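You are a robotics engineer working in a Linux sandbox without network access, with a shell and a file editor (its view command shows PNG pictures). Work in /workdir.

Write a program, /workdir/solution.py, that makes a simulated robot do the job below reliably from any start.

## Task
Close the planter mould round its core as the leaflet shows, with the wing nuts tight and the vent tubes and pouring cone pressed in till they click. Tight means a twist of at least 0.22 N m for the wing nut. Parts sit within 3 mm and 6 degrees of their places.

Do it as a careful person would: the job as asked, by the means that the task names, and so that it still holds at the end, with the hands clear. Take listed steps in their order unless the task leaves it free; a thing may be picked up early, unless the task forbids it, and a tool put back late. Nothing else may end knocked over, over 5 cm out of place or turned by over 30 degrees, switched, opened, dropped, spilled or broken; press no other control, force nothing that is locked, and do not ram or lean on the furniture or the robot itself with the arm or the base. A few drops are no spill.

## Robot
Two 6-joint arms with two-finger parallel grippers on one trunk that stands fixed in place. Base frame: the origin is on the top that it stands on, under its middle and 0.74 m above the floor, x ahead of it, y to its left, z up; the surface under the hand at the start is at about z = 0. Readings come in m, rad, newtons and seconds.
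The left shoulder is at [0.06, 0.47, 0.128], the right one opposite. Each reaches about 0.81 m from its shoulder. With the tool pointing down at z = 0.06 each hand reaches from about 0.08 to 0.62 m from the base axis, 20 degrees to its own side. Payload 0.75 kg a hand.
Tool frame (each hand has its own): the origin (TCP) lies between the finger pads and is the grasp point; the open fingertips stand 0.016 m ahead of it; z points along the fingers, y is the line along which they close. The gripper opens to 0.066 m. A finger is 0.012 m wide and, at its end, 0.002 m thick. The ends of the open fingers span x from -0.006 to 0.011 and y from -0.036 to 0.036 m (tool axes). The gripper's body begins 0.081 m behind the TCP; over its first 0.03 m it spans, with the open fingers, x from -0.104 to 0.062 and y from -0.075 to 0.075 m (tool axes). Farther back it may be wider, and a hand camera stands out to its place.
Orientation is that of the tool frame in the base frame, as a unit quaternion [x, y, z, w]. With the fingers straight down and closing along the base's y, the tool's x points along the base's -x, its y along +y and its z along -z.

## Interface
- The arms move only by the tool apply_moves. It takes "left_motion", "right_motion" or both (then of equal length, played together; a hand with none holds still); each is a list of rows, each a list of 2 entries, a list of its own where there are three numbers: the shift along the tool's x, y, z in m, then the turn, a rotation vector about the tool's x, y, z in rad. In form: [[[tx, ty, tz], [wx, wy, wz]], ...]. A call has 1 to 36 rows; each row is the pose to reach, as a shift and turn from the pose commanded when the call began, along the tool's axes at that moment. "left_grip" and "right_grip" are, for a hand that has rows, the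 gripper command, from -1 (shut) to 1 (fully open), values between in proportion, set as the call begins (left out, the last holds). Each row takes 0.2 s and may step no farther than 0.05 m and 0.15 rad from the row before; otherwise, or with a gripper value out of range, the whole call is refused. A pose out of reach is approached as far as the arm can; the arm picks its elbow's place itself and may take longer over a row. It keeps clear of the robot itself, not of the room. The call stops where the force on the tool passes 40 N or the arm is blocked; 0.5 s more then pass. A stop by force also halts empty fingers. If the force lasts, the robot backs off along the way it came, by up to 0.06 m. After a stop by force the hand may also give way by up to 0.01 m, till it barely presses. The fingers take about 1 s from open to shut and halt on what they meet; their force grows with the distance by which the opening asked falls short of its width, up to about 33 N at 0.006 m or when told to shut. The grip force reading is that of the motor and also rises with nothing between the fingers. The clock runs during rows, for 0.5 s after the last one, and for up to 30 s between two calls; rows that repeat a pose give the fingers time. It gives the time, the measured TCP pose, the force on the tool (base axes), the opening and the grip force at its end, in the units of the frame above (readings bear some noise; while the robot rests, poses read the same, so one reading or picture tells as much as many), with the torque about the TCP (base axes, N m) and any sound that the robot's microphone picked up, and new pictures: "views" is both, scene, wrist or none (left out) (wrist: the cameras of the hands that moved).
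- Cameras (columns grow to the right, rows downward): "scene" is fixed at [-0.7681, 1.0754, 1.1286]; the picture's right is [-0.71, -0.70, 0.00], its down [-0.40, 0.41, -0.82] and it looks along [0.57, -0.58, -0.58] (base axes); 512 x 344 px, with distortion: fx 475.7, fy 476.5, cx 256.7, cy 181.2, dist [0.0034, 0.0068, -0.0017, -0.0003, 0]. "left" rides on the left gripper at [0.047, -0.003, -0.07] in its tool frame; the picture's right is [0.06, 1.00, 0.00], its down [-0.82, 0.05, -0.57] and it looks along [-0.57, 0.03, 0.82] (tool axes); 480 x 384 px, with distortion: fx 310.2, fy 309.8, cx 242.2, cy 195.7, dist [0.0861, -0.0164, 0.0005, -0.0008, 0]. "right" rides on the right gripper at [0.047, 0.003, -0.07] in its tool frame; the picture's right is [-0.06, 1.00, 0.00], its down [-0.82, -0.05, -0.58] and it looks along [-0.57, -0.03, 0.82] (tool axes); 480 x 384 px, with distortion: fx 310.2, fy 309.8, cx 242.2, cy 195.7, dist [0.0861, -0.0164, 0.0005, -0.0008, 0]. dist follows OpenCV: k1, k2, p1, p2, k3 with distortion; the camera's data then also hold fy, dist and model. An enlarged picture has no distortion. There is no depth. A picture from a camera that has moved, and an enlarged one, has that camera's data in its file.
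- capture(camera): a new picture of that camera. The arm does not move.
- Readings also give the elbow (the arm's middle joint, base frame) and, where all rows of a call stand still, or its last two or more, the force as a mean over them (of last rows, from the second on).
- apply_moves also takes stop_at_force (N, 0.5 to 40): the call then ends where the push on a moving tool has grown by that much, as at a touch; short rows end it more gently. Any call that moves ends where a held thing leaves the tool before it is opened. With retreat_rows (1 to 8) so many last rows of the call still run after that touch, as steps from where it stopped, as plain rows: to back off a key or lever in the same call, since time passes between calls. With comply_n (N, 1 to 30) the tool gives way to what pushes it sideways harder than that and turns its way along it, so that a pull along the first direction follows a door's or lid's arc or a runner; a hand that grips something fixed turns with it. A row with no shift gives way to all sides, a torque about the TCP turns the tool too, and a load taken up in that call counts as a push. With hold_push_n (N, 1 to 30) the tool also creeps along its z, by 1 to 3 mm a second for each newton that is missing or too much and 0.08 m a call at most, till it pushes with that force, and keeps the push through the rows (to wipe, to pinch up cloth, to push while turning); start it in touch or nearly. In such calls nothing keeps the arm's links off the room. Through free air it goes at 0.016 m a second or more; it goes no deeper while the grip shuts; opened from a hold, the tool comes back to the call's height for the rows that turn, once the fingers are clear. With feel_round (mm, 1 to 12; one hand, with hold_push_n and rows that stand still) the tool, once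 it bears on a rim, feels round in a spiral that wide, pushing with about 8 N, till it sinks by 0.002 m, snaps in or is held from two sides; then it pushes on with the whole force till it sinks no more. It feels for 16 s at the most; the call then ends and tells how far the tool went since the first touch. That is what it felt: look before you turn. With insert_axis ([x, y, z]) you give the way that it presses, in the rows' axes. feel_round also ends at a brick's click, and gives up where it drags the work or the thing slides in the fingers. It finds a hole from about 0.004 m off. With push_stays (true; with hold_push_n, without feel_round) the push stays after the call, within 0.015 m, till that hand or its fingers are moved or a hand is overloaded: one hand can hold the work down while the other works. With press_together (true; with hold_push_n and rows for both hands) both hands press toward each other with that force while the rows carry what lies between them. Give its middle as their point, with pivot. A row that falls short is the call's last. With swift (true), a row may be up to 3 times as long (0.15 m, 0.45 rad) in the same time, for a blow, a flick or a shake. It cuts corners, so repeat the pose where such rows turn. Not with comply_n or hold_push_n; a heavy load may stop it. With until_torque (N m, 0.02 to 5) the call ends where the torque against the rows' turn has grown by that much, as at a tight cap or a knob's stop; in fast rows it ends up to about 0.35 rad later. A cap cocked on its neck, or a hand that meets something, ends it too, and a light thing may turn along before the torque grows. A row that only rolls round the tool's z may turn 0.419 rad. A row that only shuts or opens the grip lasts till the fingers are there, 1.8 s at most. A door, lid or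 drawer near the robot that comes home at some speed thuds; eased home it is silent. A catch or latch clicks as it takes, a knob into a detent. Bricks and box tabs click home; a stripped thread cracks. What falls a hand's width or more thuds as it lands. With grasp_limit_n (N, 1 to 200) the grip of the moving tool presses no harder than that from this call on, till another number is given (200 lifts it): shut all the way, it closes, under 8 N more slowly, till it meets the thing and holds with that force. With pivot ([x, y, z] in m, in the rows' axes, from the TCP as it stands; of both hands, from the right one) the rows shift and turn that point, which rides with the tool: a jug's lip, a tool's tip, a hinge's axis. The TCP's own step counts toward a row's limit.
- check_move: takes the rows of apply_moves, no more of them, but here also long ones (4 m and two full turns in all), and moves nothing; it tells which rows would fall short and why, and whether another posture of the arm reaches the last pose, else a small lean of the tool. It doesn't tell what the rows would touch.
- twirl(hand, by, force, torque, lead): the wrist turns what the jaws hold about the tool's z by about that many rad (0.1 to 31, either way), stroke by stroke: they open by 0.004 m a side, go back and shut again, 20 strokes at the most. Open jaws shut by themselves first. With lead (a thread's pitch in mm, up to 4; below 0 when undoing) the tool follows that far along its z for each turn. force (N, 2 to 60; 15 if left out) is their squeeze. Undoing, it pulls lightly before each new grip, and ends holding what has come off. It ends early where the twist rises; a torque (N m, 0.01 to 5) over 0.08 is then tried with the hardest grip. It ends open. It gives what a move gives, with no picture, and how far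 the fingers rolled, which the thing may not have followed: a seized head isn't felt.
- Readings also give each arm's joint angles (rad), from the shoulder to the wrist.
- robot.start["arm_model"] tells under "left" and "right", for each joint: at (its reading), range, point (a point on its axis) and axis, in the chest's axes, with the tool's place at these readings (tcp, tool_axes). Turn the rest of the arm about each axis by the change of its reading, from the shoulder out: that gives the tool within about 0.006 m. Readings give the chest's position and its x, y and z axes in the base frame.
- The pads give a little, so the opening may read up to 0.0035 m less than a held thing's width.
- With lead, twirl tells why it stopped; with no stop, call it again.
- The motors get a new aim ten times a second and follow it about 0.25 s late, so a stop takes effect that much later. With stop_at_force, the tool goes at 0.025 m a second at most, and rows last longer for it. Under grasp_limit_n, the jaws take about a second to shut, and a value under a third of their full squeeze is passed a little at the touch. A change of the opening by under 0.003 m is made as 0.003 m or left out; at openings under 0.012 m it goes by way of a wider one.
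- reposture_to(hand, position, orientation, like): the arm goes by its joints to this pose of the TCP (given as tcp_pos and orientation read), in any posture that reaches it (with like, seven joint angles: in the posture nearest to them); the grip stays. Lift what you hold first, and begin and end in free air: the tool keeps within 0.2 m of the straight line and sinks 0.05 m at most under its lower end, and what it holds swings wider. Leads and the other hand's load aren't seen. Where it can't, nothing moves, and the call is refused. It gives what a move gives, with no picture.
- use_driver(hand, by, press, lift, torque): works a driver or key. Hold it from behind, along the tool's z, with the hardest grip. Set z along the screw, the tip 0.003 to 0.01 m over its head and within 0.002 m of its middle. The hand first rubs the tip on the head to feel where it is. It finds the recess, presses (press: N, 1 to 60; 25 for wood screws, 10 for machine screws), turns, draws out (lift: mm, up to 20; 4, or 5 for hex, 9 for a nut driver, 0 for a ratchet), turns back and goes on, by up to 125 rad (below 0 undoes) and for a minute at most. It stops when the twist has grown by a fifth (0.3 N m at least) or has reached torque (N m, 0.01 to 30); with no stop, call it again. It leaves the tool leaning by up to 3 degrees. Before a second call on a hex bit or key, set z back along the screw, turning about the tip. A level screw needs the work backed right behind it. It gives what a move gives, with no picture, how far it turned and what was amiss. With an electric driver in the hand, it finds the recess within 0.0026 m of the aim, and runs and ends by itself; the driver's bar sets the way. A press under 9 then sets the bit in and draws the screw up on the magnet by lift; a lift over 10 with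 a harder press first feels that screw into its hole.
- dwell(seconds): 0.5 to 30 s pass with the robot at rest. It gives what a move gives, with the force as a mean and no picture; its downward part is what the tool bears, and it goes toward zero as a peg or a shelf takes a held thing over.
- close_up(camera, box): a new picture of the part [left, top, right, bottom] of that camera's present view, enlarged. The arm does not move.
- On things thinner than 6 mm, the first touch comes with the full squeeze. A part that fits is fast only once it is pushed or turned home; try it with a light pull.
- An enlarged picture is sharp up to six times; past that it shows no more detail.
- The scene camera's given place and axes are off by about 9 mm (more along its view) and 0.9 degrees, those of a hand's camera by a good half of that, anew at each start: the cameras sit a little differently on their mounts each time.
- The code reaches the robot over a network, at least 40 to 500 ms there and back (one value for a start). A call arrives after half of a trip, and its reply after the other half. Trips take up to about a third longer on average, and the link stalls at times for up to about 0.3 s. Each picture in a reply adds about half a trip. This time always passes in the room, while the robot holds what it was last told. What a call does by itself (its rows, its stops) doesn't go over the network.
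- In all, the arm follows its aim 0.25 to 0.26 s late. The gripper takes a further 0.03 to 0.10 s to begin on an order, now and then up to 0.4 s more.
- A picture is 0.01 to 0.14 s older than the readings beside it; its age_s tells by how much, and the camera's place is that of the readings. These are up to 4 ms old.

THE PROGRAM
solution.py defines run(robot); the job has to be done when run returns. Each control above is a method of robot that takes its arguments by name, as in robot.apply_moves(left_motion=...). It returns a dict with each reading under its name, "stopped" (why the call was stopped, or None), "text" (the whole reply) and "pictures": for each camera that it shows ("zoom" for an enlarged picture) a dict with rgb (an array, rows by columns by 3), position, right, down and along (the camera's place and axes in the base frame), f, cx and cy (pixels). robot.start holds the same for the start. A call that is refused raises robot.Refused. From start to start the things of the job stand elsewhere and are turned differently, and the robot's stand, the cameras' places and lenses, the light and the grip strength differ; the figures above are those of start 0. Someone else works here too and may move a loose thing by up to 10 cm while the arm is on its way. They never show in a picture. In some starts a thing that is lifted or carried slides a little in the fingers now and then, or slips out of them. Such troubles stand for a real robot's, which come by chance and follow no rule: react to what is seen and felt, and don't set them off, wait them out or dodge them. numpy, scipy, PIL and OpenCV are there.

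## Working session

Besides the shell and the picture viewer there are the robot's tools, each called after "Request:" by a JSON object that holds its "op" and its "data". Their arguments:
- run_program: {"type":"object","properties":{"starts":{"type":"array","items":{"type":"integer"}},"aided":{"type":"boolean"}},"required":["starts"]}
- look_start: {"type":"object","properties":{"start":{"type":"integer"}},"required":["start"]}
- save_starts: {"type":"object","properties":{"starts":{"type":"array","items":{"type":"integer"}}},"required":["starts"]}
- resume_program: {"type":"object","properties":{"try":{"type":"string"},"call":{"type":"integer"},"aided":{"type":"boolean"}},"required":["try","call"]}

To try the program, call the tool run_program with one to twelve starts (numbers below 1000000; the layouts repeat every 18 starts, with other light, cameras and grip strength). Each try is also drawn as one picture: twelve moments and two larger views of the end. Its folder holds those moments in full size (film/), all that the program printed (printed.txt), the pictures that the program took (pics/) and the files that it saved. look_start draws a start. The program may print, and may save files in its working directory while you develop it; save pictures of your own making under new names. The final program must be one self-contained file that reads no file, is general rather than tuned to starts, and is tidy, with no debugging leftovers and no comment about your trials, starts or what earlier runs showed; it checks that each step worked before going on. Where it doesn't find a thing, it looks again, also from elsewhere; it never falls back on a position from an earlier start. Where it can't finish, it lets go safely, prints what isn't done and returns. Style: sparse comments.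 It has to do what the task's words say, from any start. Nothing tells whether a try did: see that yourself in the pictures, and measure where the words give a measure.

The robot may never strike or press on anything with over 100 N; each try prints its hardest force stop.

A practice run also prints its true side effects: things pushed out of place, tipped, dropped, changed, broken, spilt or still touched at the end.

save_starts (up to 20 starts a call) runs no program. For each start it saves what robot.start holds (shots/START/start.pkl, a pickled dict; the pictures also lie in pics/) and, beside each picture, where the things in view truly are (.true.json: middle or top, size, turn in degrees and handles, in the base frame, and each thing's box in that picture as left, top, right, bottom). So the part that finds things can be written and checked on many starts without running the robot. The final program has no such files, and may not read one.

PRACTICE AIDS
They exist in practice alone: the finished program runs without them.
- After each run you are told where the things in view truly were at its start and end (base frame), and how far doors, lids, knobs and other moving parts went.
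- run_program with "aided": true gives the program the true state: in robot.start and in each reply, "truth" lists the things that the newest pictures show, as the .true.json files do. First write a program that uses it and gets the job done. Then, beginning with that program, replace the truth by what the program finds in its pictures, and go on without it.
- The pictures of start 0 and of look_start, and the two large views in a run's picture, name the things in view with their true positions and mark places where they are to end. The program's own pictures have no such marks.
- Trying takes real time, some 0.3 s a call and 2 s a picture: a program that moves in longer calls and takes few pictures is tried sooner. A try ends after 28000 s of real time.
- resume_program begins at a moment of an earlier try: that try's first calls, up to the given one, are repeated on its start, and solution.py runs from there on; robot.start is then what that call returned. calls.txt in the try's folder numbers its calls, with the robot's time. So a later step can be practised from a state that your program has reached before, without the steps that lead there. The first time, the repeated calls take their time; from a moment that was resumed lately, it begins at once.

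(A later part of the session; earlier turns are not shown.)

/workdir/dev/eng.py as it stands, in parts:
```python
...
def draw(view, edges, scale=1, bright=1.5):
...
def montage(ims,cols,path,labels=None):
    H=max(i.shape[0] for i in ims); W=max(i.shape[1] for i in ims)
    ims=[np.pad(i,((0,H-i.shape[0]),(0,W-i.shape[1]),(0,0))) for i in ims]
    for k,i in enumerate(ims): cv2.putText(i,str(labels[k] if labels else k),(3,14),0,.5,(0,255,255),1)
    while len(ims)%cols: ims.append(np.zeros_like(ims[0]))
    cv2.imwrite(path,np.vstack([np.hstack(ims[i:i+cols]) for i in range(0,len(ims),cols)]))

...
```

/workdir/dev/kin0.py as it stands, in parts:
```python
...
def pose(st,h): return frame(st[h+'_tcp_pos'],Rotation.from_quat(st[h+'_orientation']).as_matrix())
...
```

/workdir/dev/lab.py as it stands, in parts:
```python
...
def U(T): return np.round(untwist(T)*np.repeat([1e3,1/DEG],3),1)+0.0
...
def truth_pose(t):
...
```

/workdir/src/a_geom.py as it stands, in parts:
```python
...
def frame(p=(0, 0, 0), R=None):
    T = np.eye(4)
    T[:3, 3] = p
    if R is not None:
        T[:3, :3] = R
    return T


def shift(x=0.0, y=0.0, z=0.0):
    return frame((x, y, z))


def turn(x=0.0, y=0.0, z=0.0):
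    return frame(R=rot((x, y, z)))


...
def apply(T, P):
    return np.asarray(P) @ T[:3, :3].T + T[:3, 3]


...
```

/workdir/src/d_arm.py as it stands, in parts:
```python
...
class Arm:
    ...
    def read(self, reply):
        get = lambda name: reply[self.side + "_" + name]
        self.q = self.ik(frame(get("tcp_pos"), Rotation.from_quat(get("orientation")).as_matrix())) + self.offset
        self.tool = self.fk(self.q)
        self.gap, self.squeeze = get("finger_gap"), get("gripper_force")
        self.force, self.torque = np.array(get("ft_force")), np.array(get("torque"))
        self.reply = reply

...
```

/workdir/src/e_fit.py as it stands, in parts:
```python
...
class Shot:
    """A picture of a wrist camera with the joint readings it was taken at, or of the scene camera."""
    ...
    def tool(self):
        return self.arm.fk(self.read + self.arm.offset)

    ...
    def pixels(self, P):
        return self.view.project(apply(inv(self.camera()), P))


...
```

View /workdir/tmp/m.png

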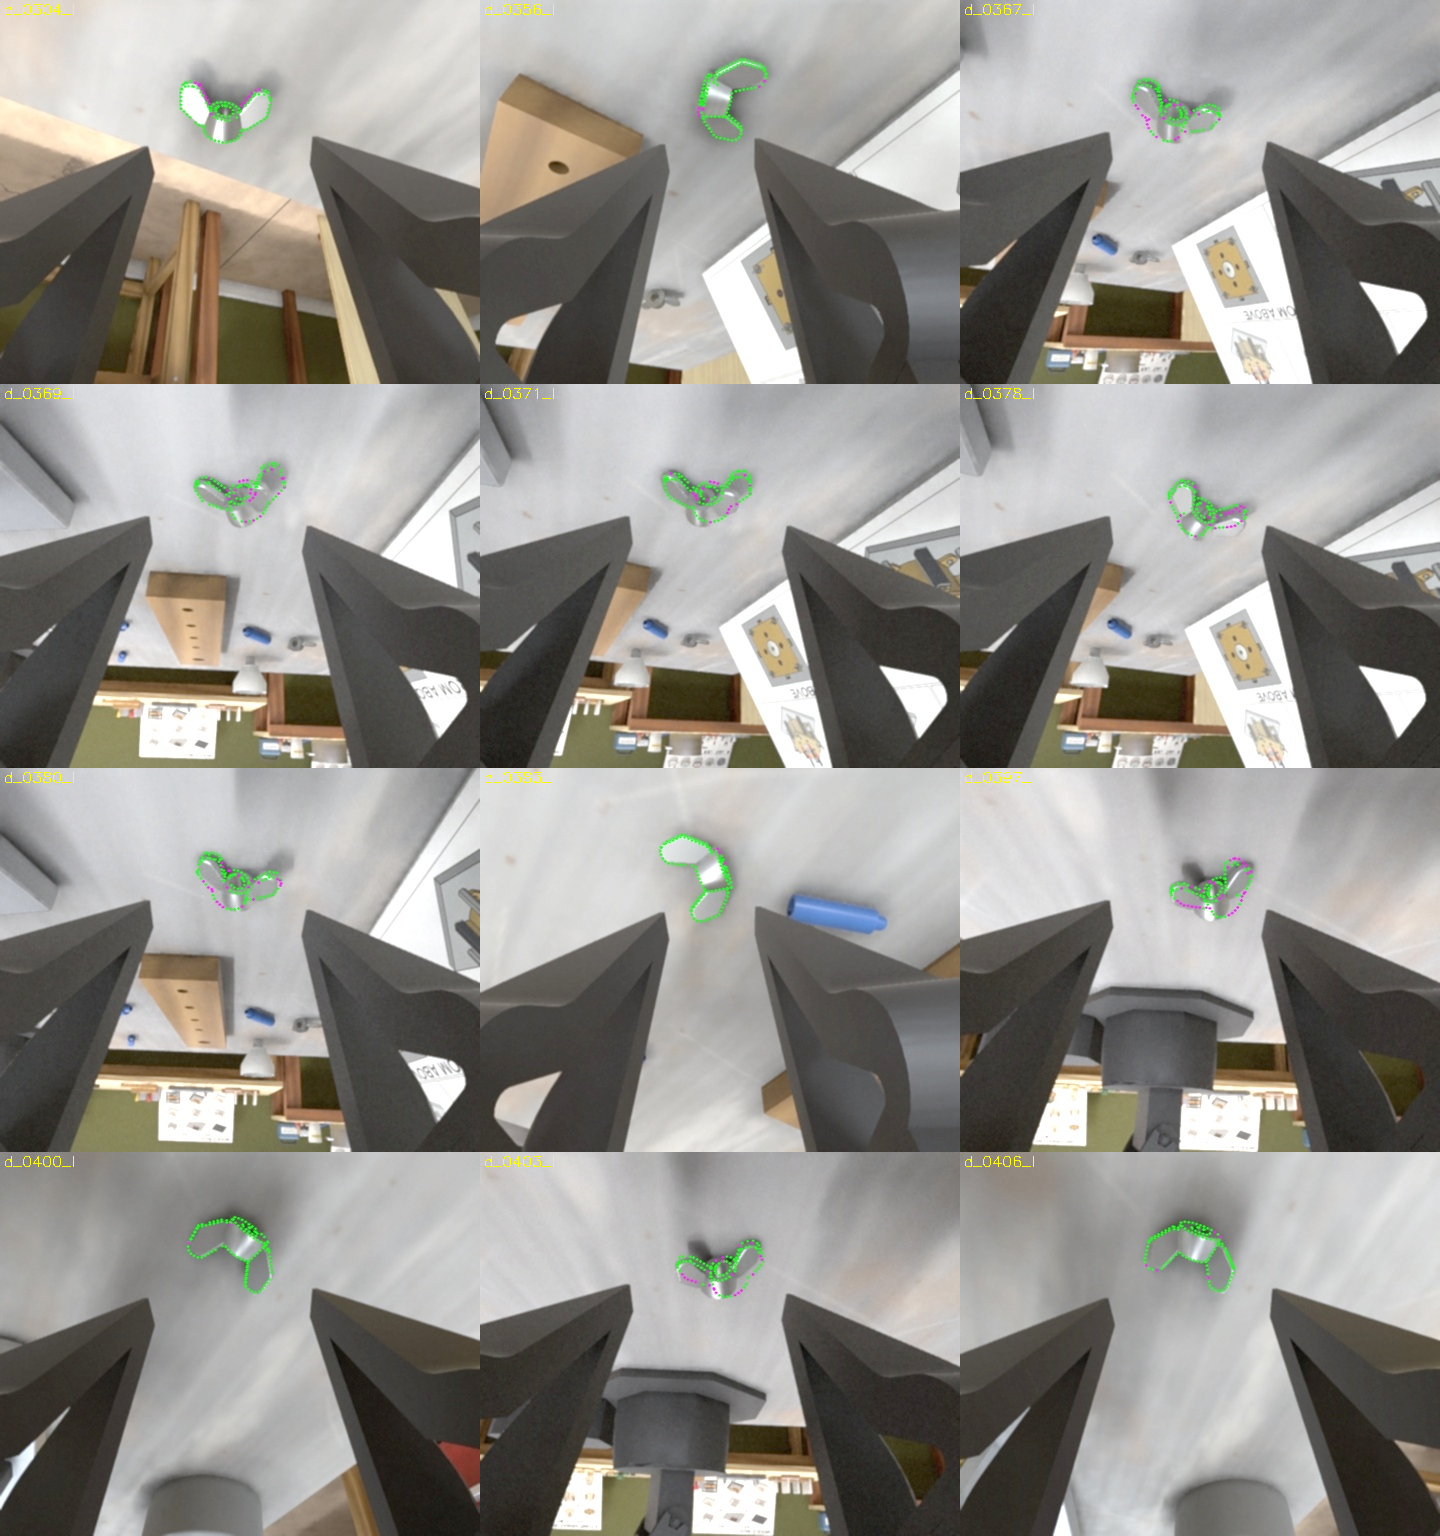

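```bash
cd /workdir; cat src/b_vision.py src/e_fit.py src/g_find.py
```

```text
# ---------------------------------------------------------------- pictures

def ramp(x, lo, hi):
    return np.clip((x - lo) / (hi - lo), 0, 1)


def band(x, a, b, c, d):
    return np.minimum(ramp(x, a, b), 1 - ramp(x, c, d))


def likeness(rgb):
    """How well each pixel (0..1, table grey at 0.4) agrees with each colour class."""
    hsv = cv2.cvtColor(rgb.reshape(-1, 1, 3).astype(np.float32), cv2.COLOR_RGB2HSV)
    h, s, v = hsv.reshape(rgb.shape).transpose(rgb.ndim - 1, *range(rgb.ndim - 1))
    h = wrap(h - 120, 360) + 120
    lit = ramp(v, 0.04, 0.1)
    out = np.zeros((11,) + h.shape, np.float32)
    out[ANY] = 1
    out[STEEL] = 1 - ramp(s, 0.3, 0.7) * 0.7
    out[ORANGE] = band(h, -25, -5, 26, 33) * ramp(s, 0.18, 0.4) * lit
    out[YELLOW] = band(h, 29, 37, 58, 75) * ramp(s, 0.17, 0.33) * lit
    out[GREEN] = band(h, 80, 105, 165, 185) * ramp(s, 0.15, 0.35) * ramp(v, 0.02, 0.06)
    out[BLUE] = band(h, 190, 203, 235, 255) * ramp(s, 0.2, 0.38) * lit
    out[BLACK] = (1 - ramp(v, 0.24, 0.48)) * (1 - ramp(s * v, 0.06, 0.12))
    out[WHITE] = ramp(v, 0.2, 0.42) * (1 - ramp(s, 0.25, 0.4))
    out[WOOD] = band(h, 16, 23, 35, 42) * band(s, 0.25, 0.38, 0.7, 0.82) * lit
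    out[HOLE] = 1 - 0.7 * ramp(s * v, 0.15, 0.35)
    out[LINER] = np.maximum(out[ORANGE], 0.4 * out[YELLOW])
    return out


def table_gain(rgb):
    """Factors for the colour channels that bring the grey table to 0.4."""
    a = rgb.reshape(-1, 3)[::5].astype(float)
    grey = a[(np.ptp(a, axis=1) < 0.25 * a.max(1)) & (a.max(1) > 45)]
    return 0.4 / np.median(grey if len(grey) else a + 1, 0)


class View:
    """An undistorted picture with its pinhole data."""

    def __init__(self, pic, gain):
        self.rgb = cv2.GaussianBlur(pic["rgb"].astype(np.float32) * np.float32(gain), (0, 0), 0.7)
        self.f, self.c = pic["f"], np.array([pic["cx"], pic["cy"]]) - 0.5
        self.size = np.array(self.rgb.shape[1::-1])

    def project(self, P):
        return self.c + self.f * P[..., :2] / np.maximum(P[..., 2:], 1e-3)

    def rays(self, uv):
        d = (np.asarray(uv, float) - self.c) / self.f
        return np.concatenate([d, np.ones_like(d[..., :1])], -1)

    def inside(self, uv, margin=0):
        return ((uv >= margin) & (uv <= self.size - 1 - margin)).all(-1)

    def sample(self, uv):
        grid = uv.reshape(len(uv), -1, 2).astype(np.float32)
        out = cv2.remap(self.rgb, grid, None, cv2.INTER_LINEAR, borderMode=cv2.BORDER_REPLICATE)
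        return out.reshape(uv.shape[:-1] + (3,))


class Stage:
    """Meshes placed in a camera's frame, for ray casting."""

    def __init__(self, placed):
        tri, colour = [], []
        for mesh, T in placed:
            t = apply(T, mesh.V)[mesh.F]
            keep = (((mesh.N @ T[:3, :3].T) * t[:, 0]).sum(1) < 0) & (t[:, :, 2].min(1) > 0.004)
            tri.append(t[keep])
            colour.append(mesh.C[keep])
        tri = np.concatenate(tri)
        self.colour = np.concatenate(colour)
        self.w = 1 / tri[:, :, 2]
        self.xy = tri[:, :, :2] * self.w[:, :, None]
        self.lo, self.hi = self.xy.min(1).astype(np.float32), self.xy.max(1).astype(np.float32)

    def cast(self, xy):
        """Depth and colour of the nearest face along each ray (x, y, 1)."""
        near = np.nonzero(((self.hi >= xy.min(0)) & (self.lo <= xy.max(0))).all(1))[0]
        lo, hi = self.lo[near], self.hi[near]
        x, y = xy.astype(np.float32).T[:, :, None]
        i, k = np.nonzero((x >= lo[:, 0]) & (x <= hi[:, 0]) & (y >= lo[:, 1]) & (y <= hi[:, 1]))
        k = near[k]
        d = self.xy[k] - xy[i, None]
        b = d[:, [1, 2, 0], 0] * d[:, [2, 0, 1], 1] - d[:, [1, 2, 0], 1] * d[:, [2, 0, 1], 0]
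        hit = (b <= 0).all(1) & (b.sum(1) < 0)
        i, k, b = i[hit], k[hit], b[hit]
        w = (b * self.w[k]).sum(1) / b.sum(1)
        order = np.argsort(w)
        depth, colour = np.full(len(xy), np.inf), np.full(len(xy), ANY)
        depth[i[order]], colour[i[order]] = 1 / w[order], self.colour[k[order]]
        return depth, colour


class Edges:
    """Points on a mesh's visible edges and the picture's edges near each of them."""

    def __init__(self, view, mesh, T, stage, reach, count=260):
        self.view = view
        V = apply(T, mesh.V)
        facing = ((mesh.N @ T[:3, :3].T) * V[mesh.F[:, 0]]).sum(1) < 0
        i, j, a, b = mesh.E.T
        use = (facing[a] != facing[b]) | (mesh.crease & facing[a])
        use = np.nonzero(use & (mesh.W > 0) & (np.maximum(V[i, 2], V[j, 2]) > 0.02))[0]
        length = norm(view.project(V[i[use]]) - view.project(V[j[use]]), axis=1)
        ends = np.r_[0, np.cumsum(np.minimum(length, 1500))]
        at = np.arange(1.0, ends[-1], max(4.0, ends[-1] / (8 * count)))
        k = np.searchsorted(ends, at, "right") - 1
        edge, t = use[k], (at - ends[k]) / (ends[k + 1] - ends[k])
        A, B = V[i[edge]], V[j[edge]]
        P = A + t[:, None] * (B - A)
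        uv = view.project(P)
        along = unit(view.project(P + 1e-4 * unit(B - A)) - uv)
        normal = along[:, ::-1] * [1, -1]
        ok = np.nonzero(view.inside(uv, 4) & (P[:, 2] > 0.02))[0]
        sides = np.zeros((2, len(P)), int)
        if len(ok):
            rays = np.concatenate([view.rays(uv[ok] + s * normal[ok]) for s in (-1.5, 1.5, 0)])
            depth, colour = (x.reshape(3, -1) for x in stage.cast(rays[:, :2]))
            sides[:, ok] = colour[:2]
            ok = ok[depth[2] > P[ok, 2] - 4e-4]
        ok = ok[np.unique(np.linspace(0, len(ok) - 1, min(count, len(ok))).astype(int))]
        self.edge, self.t, self.sides = edge[ok], t[ok], sides[:, ok]
        self.P, self.uv, self.normal = apply(inv(T), P[ok]), uv[ok], normal[ok]
        self.weight = mesh.W[self.edge]
        self.offsets = self.scores = np.zeros((0, 5))
        if len(ok):
            self.search(along[ok], int(reach))

    def search(self, along, reach):
        s = np.arange(-reach - 4, reach + 5)
        across = self.uv[:, None] + s[:, None] * self.normal[:, None]
        line = self.view.sample(across[:, None] + np.arange(-2, 3)[:, None, None] * along[:, None, None])
        line = line.mean(1)
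        tone = np.sqrt(line + 0.01)
        g = norm(tone[:, 2:] - tone[:, :-2], axis=2)
        before, peak, after = g[:, 2:-4], g[:, 3:-3], g[:, 4:-2]
        like, rows = likeness(line), np.arange(len(line))
        a, b = self.sides
        fit_a, fit_b = like[a, rows], like[b, rows]
        agree = fit_a[:, 1:-7] * fit_b[:, 7:-1]
        for colour, other, stray in ((a, b, fit_a[:, 7:-1]), (b, a, fit_b[:, 1:-7])):
            marked = np.isin(colour, (ORANGE, YELLOW, GREEN, BLUE)) & np.isin(other, (ANY, STEEL, BLACK))
            marked |= (colour == BLACK) & (other == ANY)
            agree = agree * (1 - 0.85 * stray * marked[:, None])
        score = peak ** 2 / (peak ** 2 + 0.03 ** 2) * (0.03 + agree) * (peak >= before) * (peak > after)
        score *= self.view.inside(across[:, 4:-4], 2)
        best = np.argsort(-score, 1)[:, :5]
        lo, mid, hi = (np.take_along_axis(x, best, 1) for x in (before, peak, after))
        self.offsets = best - reach + np.clip(0.5 * (hi - lo) / (2 * mid - lo - hi + 1e-9), -0.5, 0.5)
        self.scores = np.take_along_axis(score, best, 1)

    def match(self, P, sigma):
        """For points P in the camera's frame: pixels to go along the normal, and the strength of the edge there."""
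        gone = ((self.view.project(P) - self.uv) * self.normal).sum(1)
        d = self.offsets - gone[:, None]
        p = self.scores * np.exp(-0.5 * (d / sigma) ** 2)
        total = p.sum(1)
        return (p * d).sum(1) / (total + 1e-12), total

    def equations(self, T, sigma):
        """Normal equations for a small motion (shift, turn) of the mesh in its own frame."""
        P = apply(T, self.P)
        d, strength = self.match(P, sigma)
        self.sure, self.strength = strength / (strength + 0.12), np.minimum(strength, 1)
        n = np.c_[self.normal, -(self.normal * P[:, :2]).sum(1) / P[:, 2]] * (self.view.f / P[:, 2:])
        n = n @ T[:3, :3]
        J = np.c_[n, np.cross(self.P, n)]
        w = self.sure * self.weight / (4 + sigma ** 2 + (0.5 * MM * self.view.f / P[:, 2]) ** 2)
        return J.T @ (J * w[:, None]), J.T @ (d * w)
# ---------------------------------------------------------------- fitting models to pictures

class Shot:
    """A picture of a wrist camera with the joint readings it was taken at, or of the scene camera."""

    def __init__(self, arm, pic):
        self.arm, self.view = arm, View(pic, arm.gain if arm else table_gain(pic["rgb"]))
        self.given = camera_frame(pic)
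        if arm:
            self.gap, self.read = arm.gap, arm.ik(self.given @ inv(arm.nominal))

    def fingers(self):
        return [(fingers(self.gap), inv(self.arm.mount))] if self.arm else []

    def tool(self):
        return self.arm.fk(self.read + self.arm.offset)

    def camera(self):
        return self.tool() @ self.arm.mount if self.arm else self.given

    def pixels(self, P):
        return self.view.project(apply(inv(self.camera()), P))


class Fit:
    """The pose near a guess at which a mesh's edges lie on the pictures' edges.

    The guess is good to `spread` (shift in mm, turn in degrees) in the frame `axes`;
    `error` is how far off an edge may be at first; `around` lists what, besides the fingers, can hide the mesh.
    """

    def __init__(self, mesh, guess, shots, axes, spread, error, around=(), count=220):
        cameras = [inv(shot.camera()) for shot in shots]
        scale = [shot.view.f / norm(apply(C @ guess, mesh.V.mean(0))) for shot, C in zip(shots, cameras)]
        others = [[] if around is None else shot.fingers() + [(m, C @ T) for m, T in around]
                  for shot, C in zip(shots, cameras)]
        weight = 1 / (np.array(spread) * np.repeat([MM, DEG], 3))
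        pose = guess
        for _ in range(6):
            sigmas = [max(1.3, error * s) for s in scale]
            self.edges = [Edges(shot.view, mesh, C @ pose, Stage([(mesh, C @ pose)] + hiding), 2.5 * sigma + 1, count)
                          for shot, C, hiding, sigma in zip(shots, cameras, others, sigmas)]
            for share in (1, 0.85, 0.7, 0.6):
                terms = [e.equations(C @ pose, max(1.3, share * sigma))
                         for e, C, sigma in zip(self.edges, cameras, sigmas)]
                self.information, g = (sum(t) for t in zip(*terms))
                J = weight[:, None] * adjoint(inv(axes) @ pose)
                r = weight * untwist(inv(axes) @ pose @ inv(guess) @ axes)
                pose = pose @ twist(np.linalg.solve(self.information + J.T @ J, g - J.T @ r))
            if max(sigmas) < 2.5:
                break
            error *= 0.42
        self.pose, self.seen = pose, sum(e.weight.sum() for e in self.edges)
        self.quality = sum(e.sure @ e.weight for e in self.edges) / (self.seen + 3)
        self.support = sum(e.strength @ e.weight for e in self.edges) / (self.seen + 3)


def root(information, shift_floor, turn_floor):
    """Whitening matrix for a fit's error, with a floor under its precision."""
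    covariance = inv(information + 1e-3 * np.eye(6)) + np.diag(np.repeat([shift_floor, turn_floor], 3) ** 2)
    return np.linalg.cholesky(inv(covariance)).T


class Calibration:
    """Finds the arms' joint offsets and camera mounts from views of the fingers and of things on the table."""

    SPREAD = np.tile(np.r_[[2 * DEG] * 6, 4 * MM, 4 * MM, 8 * MM, [0.6 * DEG] * 3], 2)

    def __init__(self, arms):
        self.arms, self.x, self.sightings = arms, np.zeros(24), {}

    def add(self, shot, thing, fit):
        floor = (0.2 * MM, 0.06 * DEG) if thing else (0.3 * MM, 0.3 * DEG)
        self.sightings[shot, thing] = inv(fit.pose) @ shot.camera(), root(fit.information, *floor)

    def add_fingers(self, shots, errors):
        for error in errors:
            for shot in shots:
                tool = shot.tool()
                self.add(shot, None, Fit(fingers(shot.gap), tool, [shot], tool, (6, 6, 12, 1, 1, 1), error, None, 120))
            self.solve()

    def residuals(self, x, origins):
        for arm, own in zip(self.arms, x[:24].reshape(2, 12)):
            arm.offset, arm.mount = own[:6], arm.nominal @ twist(own[6:])
        for (thing, origin), own in zip(origins.items(), x[24:].reshape(-1, 3)):
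            thing.pose = origin @ flat(*own)
        cameras = {shot: inv(shot.camera()) for shot in {shot for shot, _ in self.sightings}}
        return np.array([W @ untwist(T @ (cameras[shot] @ thing.pose if thing else inv(shot.arm.mount)))
                         for (shot, thing), (T, W) in self.sightings.items()])

    def solve(self):
        before = [arm.offset.copy() for arm in self.arms]
        origins = {t: flat(*t.pose[:2, 3], heading(t.pose[:, 0])) for _, t in self.sightings if t}
        x = np.r_[self.x, np.zeros(3 * len(origins))]
        spread = np.r_[self.SPREAD, [0.1, 0.1, 0.5] * len(origins)]
        for _ in range(4):
            r = self.residuals(x, origins)
            J = np.stack([self.residuals(x + 1e-6 * e, origins) - r for e in np.eye(len(x))], -1) * 1e6
            w = 1 / (1 + (r ** 2).sum(1) / (20 + 3 * np.median((r ** 2).sum(1))))
            H = np.einsum("nij,nik,n->jk", J, J, w) + np.diag(spread ** -2)
            x = x - np.linalg.solve(H, np.einsum("nij,ni,n->j", J, r, w) + x / spread ** 2)
        self.x, self.misfit = x[:24], norm(self.residuals(x, origins), axis=1)
        for arm, old in zip(self.arms, before):
            arm.q = arm.q + arm.offset - old
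            arm.tool = arm.fk(arm.q)
# ---------------------------------------------------------------- finding things

ENOUGH = 0.45       # share of a thing's edges that a picture has to bear out


def clues(shot):
    """For each colour class, how much each pixel speaks for it; grey things show by their contrast."""
    view = shot.view
    size = max(5, int(5 * MM * view.f / shot.camera()[2, 3]) | 1)
    out = likeness(view.rgb)
    out[WHITE] *= ramp(view.rgb.min(2), 0.45, 0.62)
    contrast = cv2.morphologyEx(np.sqrt(view.rgb.mean(2)), cv2.MORPH_GRADIENT, np.ones((size, size)))
    coloured = cv2.dilate(out[[ORANGE, GREEN, BLUE]].max(0), np.ones((size + 2, size + 2)))
    out[STEEL] = ramp(contrast, 0.04, 0.14) * (1 - coloured)
    return out


def silhouette(shot, placed):
    mask = np.zeros(shot.view.size[::-1], np.uint8)
    C = inv(shot.camera())
    stage = Stage(shot.fingers() + [(m, C @ T) for m, T in placed] + [(FINGERS[0], shift(z=-1))])
    uv = shot.view.c + shot.view.f * stage.xy
    for corners in np.round(np.clip(uv, -9000, 9000)).astype(np.int32):
        cv2.fillConvexPoly(mask, corners, 1)
    return cv2.dilate(mask, np.ones((7, 7), np.uint8))


def seeing(shots, point, within=1.05):
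    """The shots that show a point, the nearest to their middle first."""
    off = [abs((shot.pixels(point) / shot.view.size - [0.5, 0.45]) * 2).max() for shot in shots]
    return [shots[k] for k in np.argsort(off) if off[k] < within]


class Search:
    """Looks for things in several pictures at once: every place on the table is tried against the colours seen
    along the rays through it, and the best places are checked by fitting the thing's edges."""

    CELL = 0.003

    def __init__(self, shots, lo=(-0.04, -0.61), hi=(0.74, 0.61)):
        self.shots, self.clues = shots, [clues(shot) for shot in shots]
        self.ground = np.mgrid[lo[0] - 0.06:hi[0] + 0.06:self.CELL, lo[1] - 0.06:hi[1] + 0.06:self.CELL]
        self.ground = self.ground.transpose(1, 2, 0)
        self.within = ((self.ground > lo) & (self.ground < hi)).all(2)

    def level(self, z):
        return np.dstack([self.ground, np.full(self.within.shape, z)])

    def layer(self, maps, z):
        total, P = 0, self.level(z)
        for shot, picture in zip(self.shots, maps):
            uv = np.clip(shot.pixels(P), -9, 9000).astype(np.float32)
            total = total + cv2.remap(picture, uv, None, cv2.INTER_LINEAR)
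        return total[..., 0] / np.maximum(total[..., 1], 1)

    def votes(self, kind, rest, maps):
        """Yaws and, for each, how well the thing would explain the colours at every place."""
        P = apply(rest, kind.marks)
        levels = np.linspace(P[:, 2].max(), P[:, 2].min(), min(5, int(np.ptp(P[:, 2]) / 0.012) + 1), endpoint=False)
        if np.ptp(P[:, 2]) < 0.025:
            slices = [(self.layer(maps, np.percentile(P[:, 2], 75)), P)]
        else:
            slices = [(self.layer(maps, z), P[abs(P[:, 2] - z) < 0.0065]) for z in levels]
        yaws = np.arange(0, 360 / (kind.order or 360) if abs(rest[2, 2]) > 0.99 else 360, 15) * DEG
        if kind is LEAFLET:
            yaws = np.arange(-12, 13, 6) * DEG
        half = int(norm(P[:, :2], axis=1).max() / self.CELL) + 6
        scores = np.zeros((len(yaws),) + self.within.shape, np.float32)
        for score, yaw in zip(scores, yaws):
            for layer, points in slices:
                inside = np.zeros((2 * half + 1,) * 2, np.float32)
                i, j = np.round(apply(turn(z=yaw), points)[:, :2] / self.CELL).astype(int).T + half
                inside[i, j] = 1
                halo = cv2.dilate(inside, np.ones((9, 9))) - cv2.dilate(inside, np.ones((5, 5)))
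                score += cv2.filter2D(layer, -1, inside / inside.sum() - 0.7 * halo / halo.sum()) / len(slices)
        return yaws, scores

    def best_views(self, kind, pose, free):
        """The shots that show most of a thing, the best first."""
        P, worth = apply(pose, kind.points[::len(kind.points) // 40 + 1]), []
        for shot, mask in zip(self.shots, free):
            uv = shot.pixels(P)
            u, v = uv[shot.view.inside(uv, 3)].astype(int).T
            worth.append((mask[v, u].sum() / len(P)) ** 2 * shot.view.f / norm(P[0] - shot.camera()[:3, 3]))
        return [self.shots[k] for k in np.argsort(worth)[::-1] if worth[k] > 0.4 * max(worth)]

    @staticmethod
    def fit(kind, guess, shot, known, error, count):
        centre = apply(guess, kind.centre)
        near = [(m, T) for m, T in known if norm(apply(T, m.V.mean(0)) - centre) < 0.2]
        return Fit(kind.mesh, guess, [shot], frame(centre), (8, 8, 1, 0.3, 0.3, 15), error, near, count)

    def check(self, kind, guesses, views, known):
        """The guess that fits best, each picture for itself since they agree only to some millimetres."""
        error, options = 0.002 + 0.03 * max(kind.size), []
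        rough = sorted((self.fit(kind, g, views[0], known, error, 50) for g in guesses), key=lambda f: -f.support)
        for first in rough:
            if len(options) < 3 and all(kind.differ(first.pose, o.pose) > 0.003 for o in options):
                fits = [self.fit(kind, first.pose, shot, known, error, 120) for shot in views[:3]]
                best = max(fits, key=lambda f: f.support * f.seen ** 0.3)
                best.support = (2 * best.support + np.mean([f.support for f in fits])) / 3
                options.append(best)
        return max(options, key=lambda f: f.support)

    def find(self, kind, count, known, tries=3):
        """Fits for up to `count` things besides the known ones, and the failed candidates, the best first."""
        solid = [(m, T) for m, T in known if kind not in (CLIP, TUBE) or (m.C != WOOD).any()]
        free = [np.float32(1 - silhouette(shot, solid)) for shot in self.shots]
        maps = [np.dstack([clue[kind.clue].max(0) * mask, mask]) for clue, mask in zip(self.clues, free)]
        ballots = [self.votes(kind, rest, maps) for rest in kind.rests]
        found, vacant = [], self.within & (Map(solid + STAND).gaps(self.level(0)) > 0.003)
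        best = np.max([scores.max(0) for _, scores in ballots], 0)
        for _ in range(count + tries):
            vote, peak = (best * vacant).max(), self.ground.reshape(-1, 2)[(best * vacant).argmax()]
            good = [f for f in found if f.support > ENOUGH]
            if vote < 0.1 or len(good) >= count and vote < 0.7 * min(f.vote for f in good[:count]):
                break
            near = vacant & (norm(self.ground - peak, axis=2) < 0.006 + 0.2 * max(kind.size))
            vacant &= norm(self.ground - peak, axis=2) > 0.004 + 0.5 * np.sort(kind.size)[1]
            guesses = [(s[near].max(), flat(*self.ground[near][s[near].argmax()], yaw) @ rest)
                       for rest, (yaws, scores) in zip(kind.rests, ballots) for yaw, s in zip(yaws, scores)]
            guesses = [g for v, g in sorted(guesses, key=lambda o: -o[0])[:24] if v > 0.8 * vote - 0.05]
            views = self.best_views(kind, guesses[0], free)
            if not views:
                continue
            fit = self.check(kind, guesses, views, known + [(kind.mesh, f.pose) for f in good])
            fit.vote, fit.centre = vote, apply(fit.pose, kind.centre)
            twins = [f for f in found if norm(f.centre - fit.centre) < 0.004 + 0.6 * min(kind.size)]
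            if all(fit.support > f.support for f in twins):
                found = sorted([f for f in found if f not in twins] + [fit], key=lambda f: -f.support)
            if fit.support > ENOUGH:
                vacant &= Map([(kind.mesh, fit.pose)]).gaps(self.level(0)) > 0.003
        return found
```

```bash
cd /workdir; sed -n '1,/== step 0/p' runs/040_start1/o.txt | cut -c1-200; grep -n "^def \|^class " src/a_geom.py; cat dev/eng.py | head -40
```

```text
  first plate 0.97 0.81 [245.5 32. 0. 0.1 0. 11.4]
  first leaflet 0.30 0.87 [552.6 -26.1 1.2 0. 0.2 3.6]
  misfit 1.4 2.8 [245.7 20.9 0. 0. 0. 11.8]
  found lid 0.59 (0.07,-0.26)
  found quarter 0.70 (0.08,0.24)|0.68 (0.44,0.33)|0.68 (0.44,0.20)|0.60 (0.27,0.23)|0.31 (0.46,0.26)
  found core 0.76 (0.43,0.06)
  misfit 1.8 3.9 [242.7 21.6 0. 0. 0. 12.1]
  misfit 1.4 3.0 [243. 21.6 0. 0. 0. 12.1]
  found vent block 0.87 (0.43,-0.28)
  found clip block 0.57 (0.28,0.41)|0.50 (0.30,-0.61)
  found clip 0.64 (0.31,0.42)|0.60 (0.26,0.41)|0.60 (0.21,0.40)|0.55 (0.36,0.43)
  found vent tube 0.82 (0.50,-0.28)|0.78 (0.29,-0.46)|0.75 (0.28,-0.15)|0.73 (0.33,-0.28)
  found pouring cone 0.86 (0.51,-0.44)|0.39 (0.10,0.58)
  found wing nut 0.81 (0.26,-0.31)|0.74 (0.56,-0.31)|0.74 (0.33,-0.54)|0.72 (0.47,-0.09)|0.49 (0.10,0.61)
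== step 0 core call 67 t=134
15:def rot(v):
19:def rotvec(R):
23:def frame(p=(0, 0, 0), R=None):
31:def shift(x=0.0, y=0.0, z=0.0):
35:def turn(x=0.0, y=0.0, z=0.0):
39:def flat(x, y, yaw, z=0.0):
43:def twist(v):
47:def untwist(T):
51:def adjoint(T):
56:def apply(T, P):
60:def unit(v):
64:def heading(v):
68:def wrap(a, period=2 * np.pi):
72:def angle(a, b):
76:def swing(a, b):
81:def about(T, point, R):
91:class Mesh:
115:def solid(V, F, C, weight):
127:def lathe(profile, colour, n=32, weight=1.0):
142:def triangulate(P):
159:def prism(outline, z0, z1, colour, top=None, weight=1.0):
175:def box(x, y):
179:def mirrored(half):
184:def surface(mesh, spacing, colours=range(11)):
import glob, pickle, os, sys
for _f in sorted(glob.glob('/workdir/src/[a-y]_*.py')):
    exec(compile(open(_f).read(), _f, 'exec'), globals())
np.set_printoptions(precision=4, suppress=True, linewidth=200)

def load(run):
    return pickle.load(open(glob.glob('/workdir/runs/%03d_*/log.pkl'%run)[0],'rb'))
def campose(pic):
    R=np.c_[pic['right'],pic['down'],pic['along']]
    u,_,vt=np.linalg.svd(R)
    return frame(pic['position'],u@vt)
def zooms(log):
    """list of dict(tag, cam, pic, state)"""
    out=[]; st={}; tag=None
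    for n,k,o in log:
        if n=='note': tag=k['tag']; continue
        st={**st,**{a:b for a,b in o.items() if a!='pictures'}}
        if n=='close_up': out.append(dict(tag=tag,cam=k['camera'],pic=o['pictures']['zoom'],state=st,box=k['box']))
    return out
def gain_of(rgb):
    a=rgb.reshape(-1,3).astype(float); m=a.max(1); s=(m-a.min(1))/(m+1)
    g=a[(s<0.25)&(m>50)]
    g=np.median(g,0)
    return 0.4/g
def draw(view, edges, scale=1, bright=1.5):
    im=(np.clip(view.rgb*bright,0,1)**0.85*255).astype(np.uint8)[:,:,::-1].copy()
    im=cv2.resize(im,None,fx=scale,fy=scale,interpolation=cv2.INTER_CUBIC)
    for e in edges:
        sure=getattr(e,'sure',np.ones(len(e.uv)))
        for p,s in zip(getattr(e,'now',e.uv),sure):
            q=np.round(((p+0.5)*scale-0.5)*16).astype(int)
            cv2.circle(im,(int(q[0]),int(q[1])),12 if scale<2 else 16,(0,255,0) if s>0.5 else (255,0,255),-1,cv2.LINE_AA,4)
    return im
def montage(ims,cols,path,labels=None):
    H=max(i.shape[0] for i in ims); W=max(i.shape[1] for i in ims)
    ims=[np.pad(i,((0,H-i.shape[0]),(0,W-i.shape[1]),(0,0))) for i in ims]
    for k,i in enumerate(ims): cv2.putText(i,str(labels[k] if labels else k),(3,14),0,.5,(0,255,255),1)
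    while len(ims)%cols: ims.append(np.zeros_like(ims[0]))
    cv2.imwrite(path,np.vstack([np.hstack(ims[i:i+cols]) for i in range(0,len(ims),cols)]))
```

```bash
cd /workdir; cat >> dev/lab.py <<'EOF'
class Run:
    """offline access to a run's pictures"""
    def __init__(s,name,ck=None):
        s.folder=glob.glob('/workdir/runs/%s*'%name)[0]; s.log=pickle.load(open(s.folder+'/log.pkl','rb'))
        s.by={n:(nm,a,o) for n,nm,a,o in s.log}
        fs=sorted((f for f in glob.glob(s.folder+'/pics/*.png') if '/000_' not in f),key=lambda f:int(os.path.basename(f).split('_')[0]))
        s.pics=dict(zip([n for n,nm,a,o in s.log for c in o['cams']],fs))
        s.load(ck)
    def load(s,ck=None):
        s.job=pickle.load(open(s.folder+'/ck_%d.pkl'%ck if ck is not None else sorted(glob.glob(s.folder+'/ck_*.pkl'))[0],'rb')); return s.job
    def shot(s,n):
        nm,a,o=s.by[n]; arm=[x for x in s.job.arms if x.side==a['camera']][0]
        for k in range(n,0,-1):
            if k in s.by and arm.side+'_tcp_pos' in s.by[k][2]: arm.read(s.by[k][2]); break
        return Shot(arm,dict(o['cams']['zoom'],rgb=cv2.imread(s.pics[n])[:,:,::-1].copy()))
    def truth(s,n,name=''):
        return [t for t in s.by[n][2].get('truth',[]) if name in t['name']]
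EOF
cat > dev/t1.py <<'EOF'
from lab import *
R=Run('040_start1',11)
for n in (304,356,367,369,371,378,380,383,397,400,403,406,427):
    sh=R.shot(n); tr=min(R.truth(n,'wing nut'),key=lambda t:norm(np.array(t['centre'])-sh.tool()[:3,3]))
    k,T=truth_pose(tr); c=apply(T,NUT.centre)
    best=None
    for dz in (-16,-8,0,8,16):
      for dx in (-8,0,8):
       for dy in (-8,0,8):
        g=shift(dx*MM,dy*MM,dz*MM)@T
        f=Fit(NUT.mesh,g,[sh],frame(c),(10,10,10,2,2,3),4*MM,[],100)
        if best is None or f.support>best.support: best=f
    print(n,sh.arm.side,np.round(sh.read,2),tr['centre'],tr['yaw'],tr['tilt'],'%.2f'%best.support,U(inv(frame(c))@best.pose@inv(T)@frame(c)))
for a in R.job.arms: print(a.offset/DEG,U(inv(a.nominal)@a.mount))
EOF
cd dev; timeout 500 python t1.py
```

```text
304 right [-0.03 -0.23  2.39 -0.34  0.88  1.22] [0.325, -0.542, 0.009] -160.0 90 0.70 [ 5.8  0.4 -0.1  0.7 -0.4  0.4]
356 right [ 0.87  0.83  0.8  -0.3   1.58  1.81] [0.32, -0.032, 0.128] -168.0 0 0.00 [ -8.  -8. -16.   0.   0.   0.]
367 left [-0.87  0.63  1.27 -0.13  0.72  0.3 ] [0.32, -0.032, 0.128] -168.0 0 0.00 [ -8.  -8. -16.   0.   0.   0.]
369 left [-0.77  0.72  1.1  -0.42  0.97  0.98] [0.32, -0.032, 0.128] -168.0 0 0.36 [ 11.7  -5.5 -16.4  -0.6   0.7  -0.1]
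371 left [-0.84  0.62  1.28 -0.24  0.75  0.51] [0.32, -0.032, 0.128] -168.0 0 0.00 [ -8.  -8. -16.   0.   0.   0.]
378 left [-0.87  0.61  1.3  -0.16  0.72  0.35] [0.32, -0.032, 0.128] -168.0 0 0.00 [ -8.  -8. -16.   0.   0.   0.]
380 left [-0.75  0.79  0.96 -0.43  1.06  1.03] [0.32, -0.032, 0.128] -168.0 0 0.33 [ 10.4 -10.1 -17.    0.1   0.1   0.5]
383 right [ 0.68 -0.17  2.3  -0.03  1.04  1.58] [0.255, -0.311, 0.009] -29.0 90 0.80 [ 4.7  0.5 -4.8 -0.8 -0.4 -1.2]
397 left [-1.52  0.78  0.99 -0.04  0.84  0.12] [0.102, -0.213, 0.009] -178.0 90 0.49 [  6.9 -14.5 -16.1  -0.7   0.7   0.5]
400 right [ 1.41 -0.16  2.29 -0.04  1.04 -0.74] [0.102, -0.213, 0.009] -178.0 90 0.71 [ 2.9  0.8  2.7  0.6  0.4 -0.9]
403 left [-1.51  0.79  0.97 -0.04  0.86  0.12] [0.102, -0.213, 0.009] -178.0 90 0.52 [ 1.7  3.5  5.  -0.3  0.9  2.6]
406 right [ 1.41 -0.15  2.28 -0.04  1.05 -0.49] [0.102, -0.213, 0.009] -178.0 90 0.69 [ 2.1  1.3 -2.2  0.8  0.5 -1.7]
427 left [-1.51  0.78  0.98 -0.04  0.85  0.12] [0.102, -0.213, 0.009] -178.0 90 0.49 [  6.2 -16.  -18.5  -0.7   0.    1.1]
[ 0.6632 -0.0253  0.2114 -0.6546  0.4857 -1.4126] [  5.3   2.8 -10.8   0.3  -0.3  -0.2]
[-0.2679 -0.4452  0.4028  2.2096 -1.821  -3.1933] [ 3.2  0.3 -5.9  0.4  0.3  0. ]
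```

```bash
cd /workdir; cat > dev/t1.py <<'EOF'
from lab import *
R=Run('040_start1',11); ims=[]
for n in (304,383,397,400,403,406,427):
    sh=R.shot(n); tr=min(R.truth(n,'wing nut'),key=lambda t:norm(np.array(t['centre'])-sh.tool()[:3,3]))
    k,T=truth_pose(tr); c=apply(T,NUT.centre)
    best=None
    for roll in (-24,-12,0,12,24):
      for dx in (-5,0,5):
       for dy in (-5,0,5):
        g=shift(dx*MM,dy*MM)@T@turn(z=roll*DEG)
        f=Fit(NUT.mesh,g,[sh],frame(c),(10,10,2,10,10,10),4*MM,[],100)
        if best is None or f.support>best.support: best=f
    print(n,sh.arm.side,tr['centre'],tr['yaw'],tr['tilt'],'%.2f'%best.support,U(inv(T@frame(NUT.centre))@best.pose@frame(NUT.centre)))
    im=draw(sh.view,best.edges); u,v=sh.pixels(c).astype(int); ims.append(cv2.resize(im[max(0,v-70):v+70,max(0,u-80):u+80],None,fx=2.3,fy=2.3))
montage(ims,4,'/workdir/tmp/m.png')
EOF
cd dev; timeout 500 python t1.py
```

```text
304 right [0.325, -0.542, 0.009] -160.0 90 0.71 [-5.7  0.  -1.6 -3.1  0.1 -2.7]
383 right [0.255, -0.311, 0.009] -29.0 90 0.77 [ 2.9 -1.2 -2.9 -4.  -0.3 11.9]
397 left [0.102, -0.213, 0.009] -178.0 90 0.71 [-2.3  0.8 -2.2  1.4  1.8 21.3]
400 right [0.102, -0.213, 0.009] -178.0 90 0.74 [-2.5 -0.3  1.5 -1.2 -0.8  4.7]
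403 left [0.102, -0.213, 0.009] -178.0 90 0.71 [-2.1  1.1 -1.7  0.4  2.8 19.7]
406 right [0.102, -0.213, 0.009] -178.0 90 0.71 [-2.3 -0.5  0.9 -2.5 -0.2  8.2]
427 left [0.102, -0.213, 0.009] -178.0 90 0.71 [-2.1  0.9 -2.7  0.3  2.5 19.2]
```

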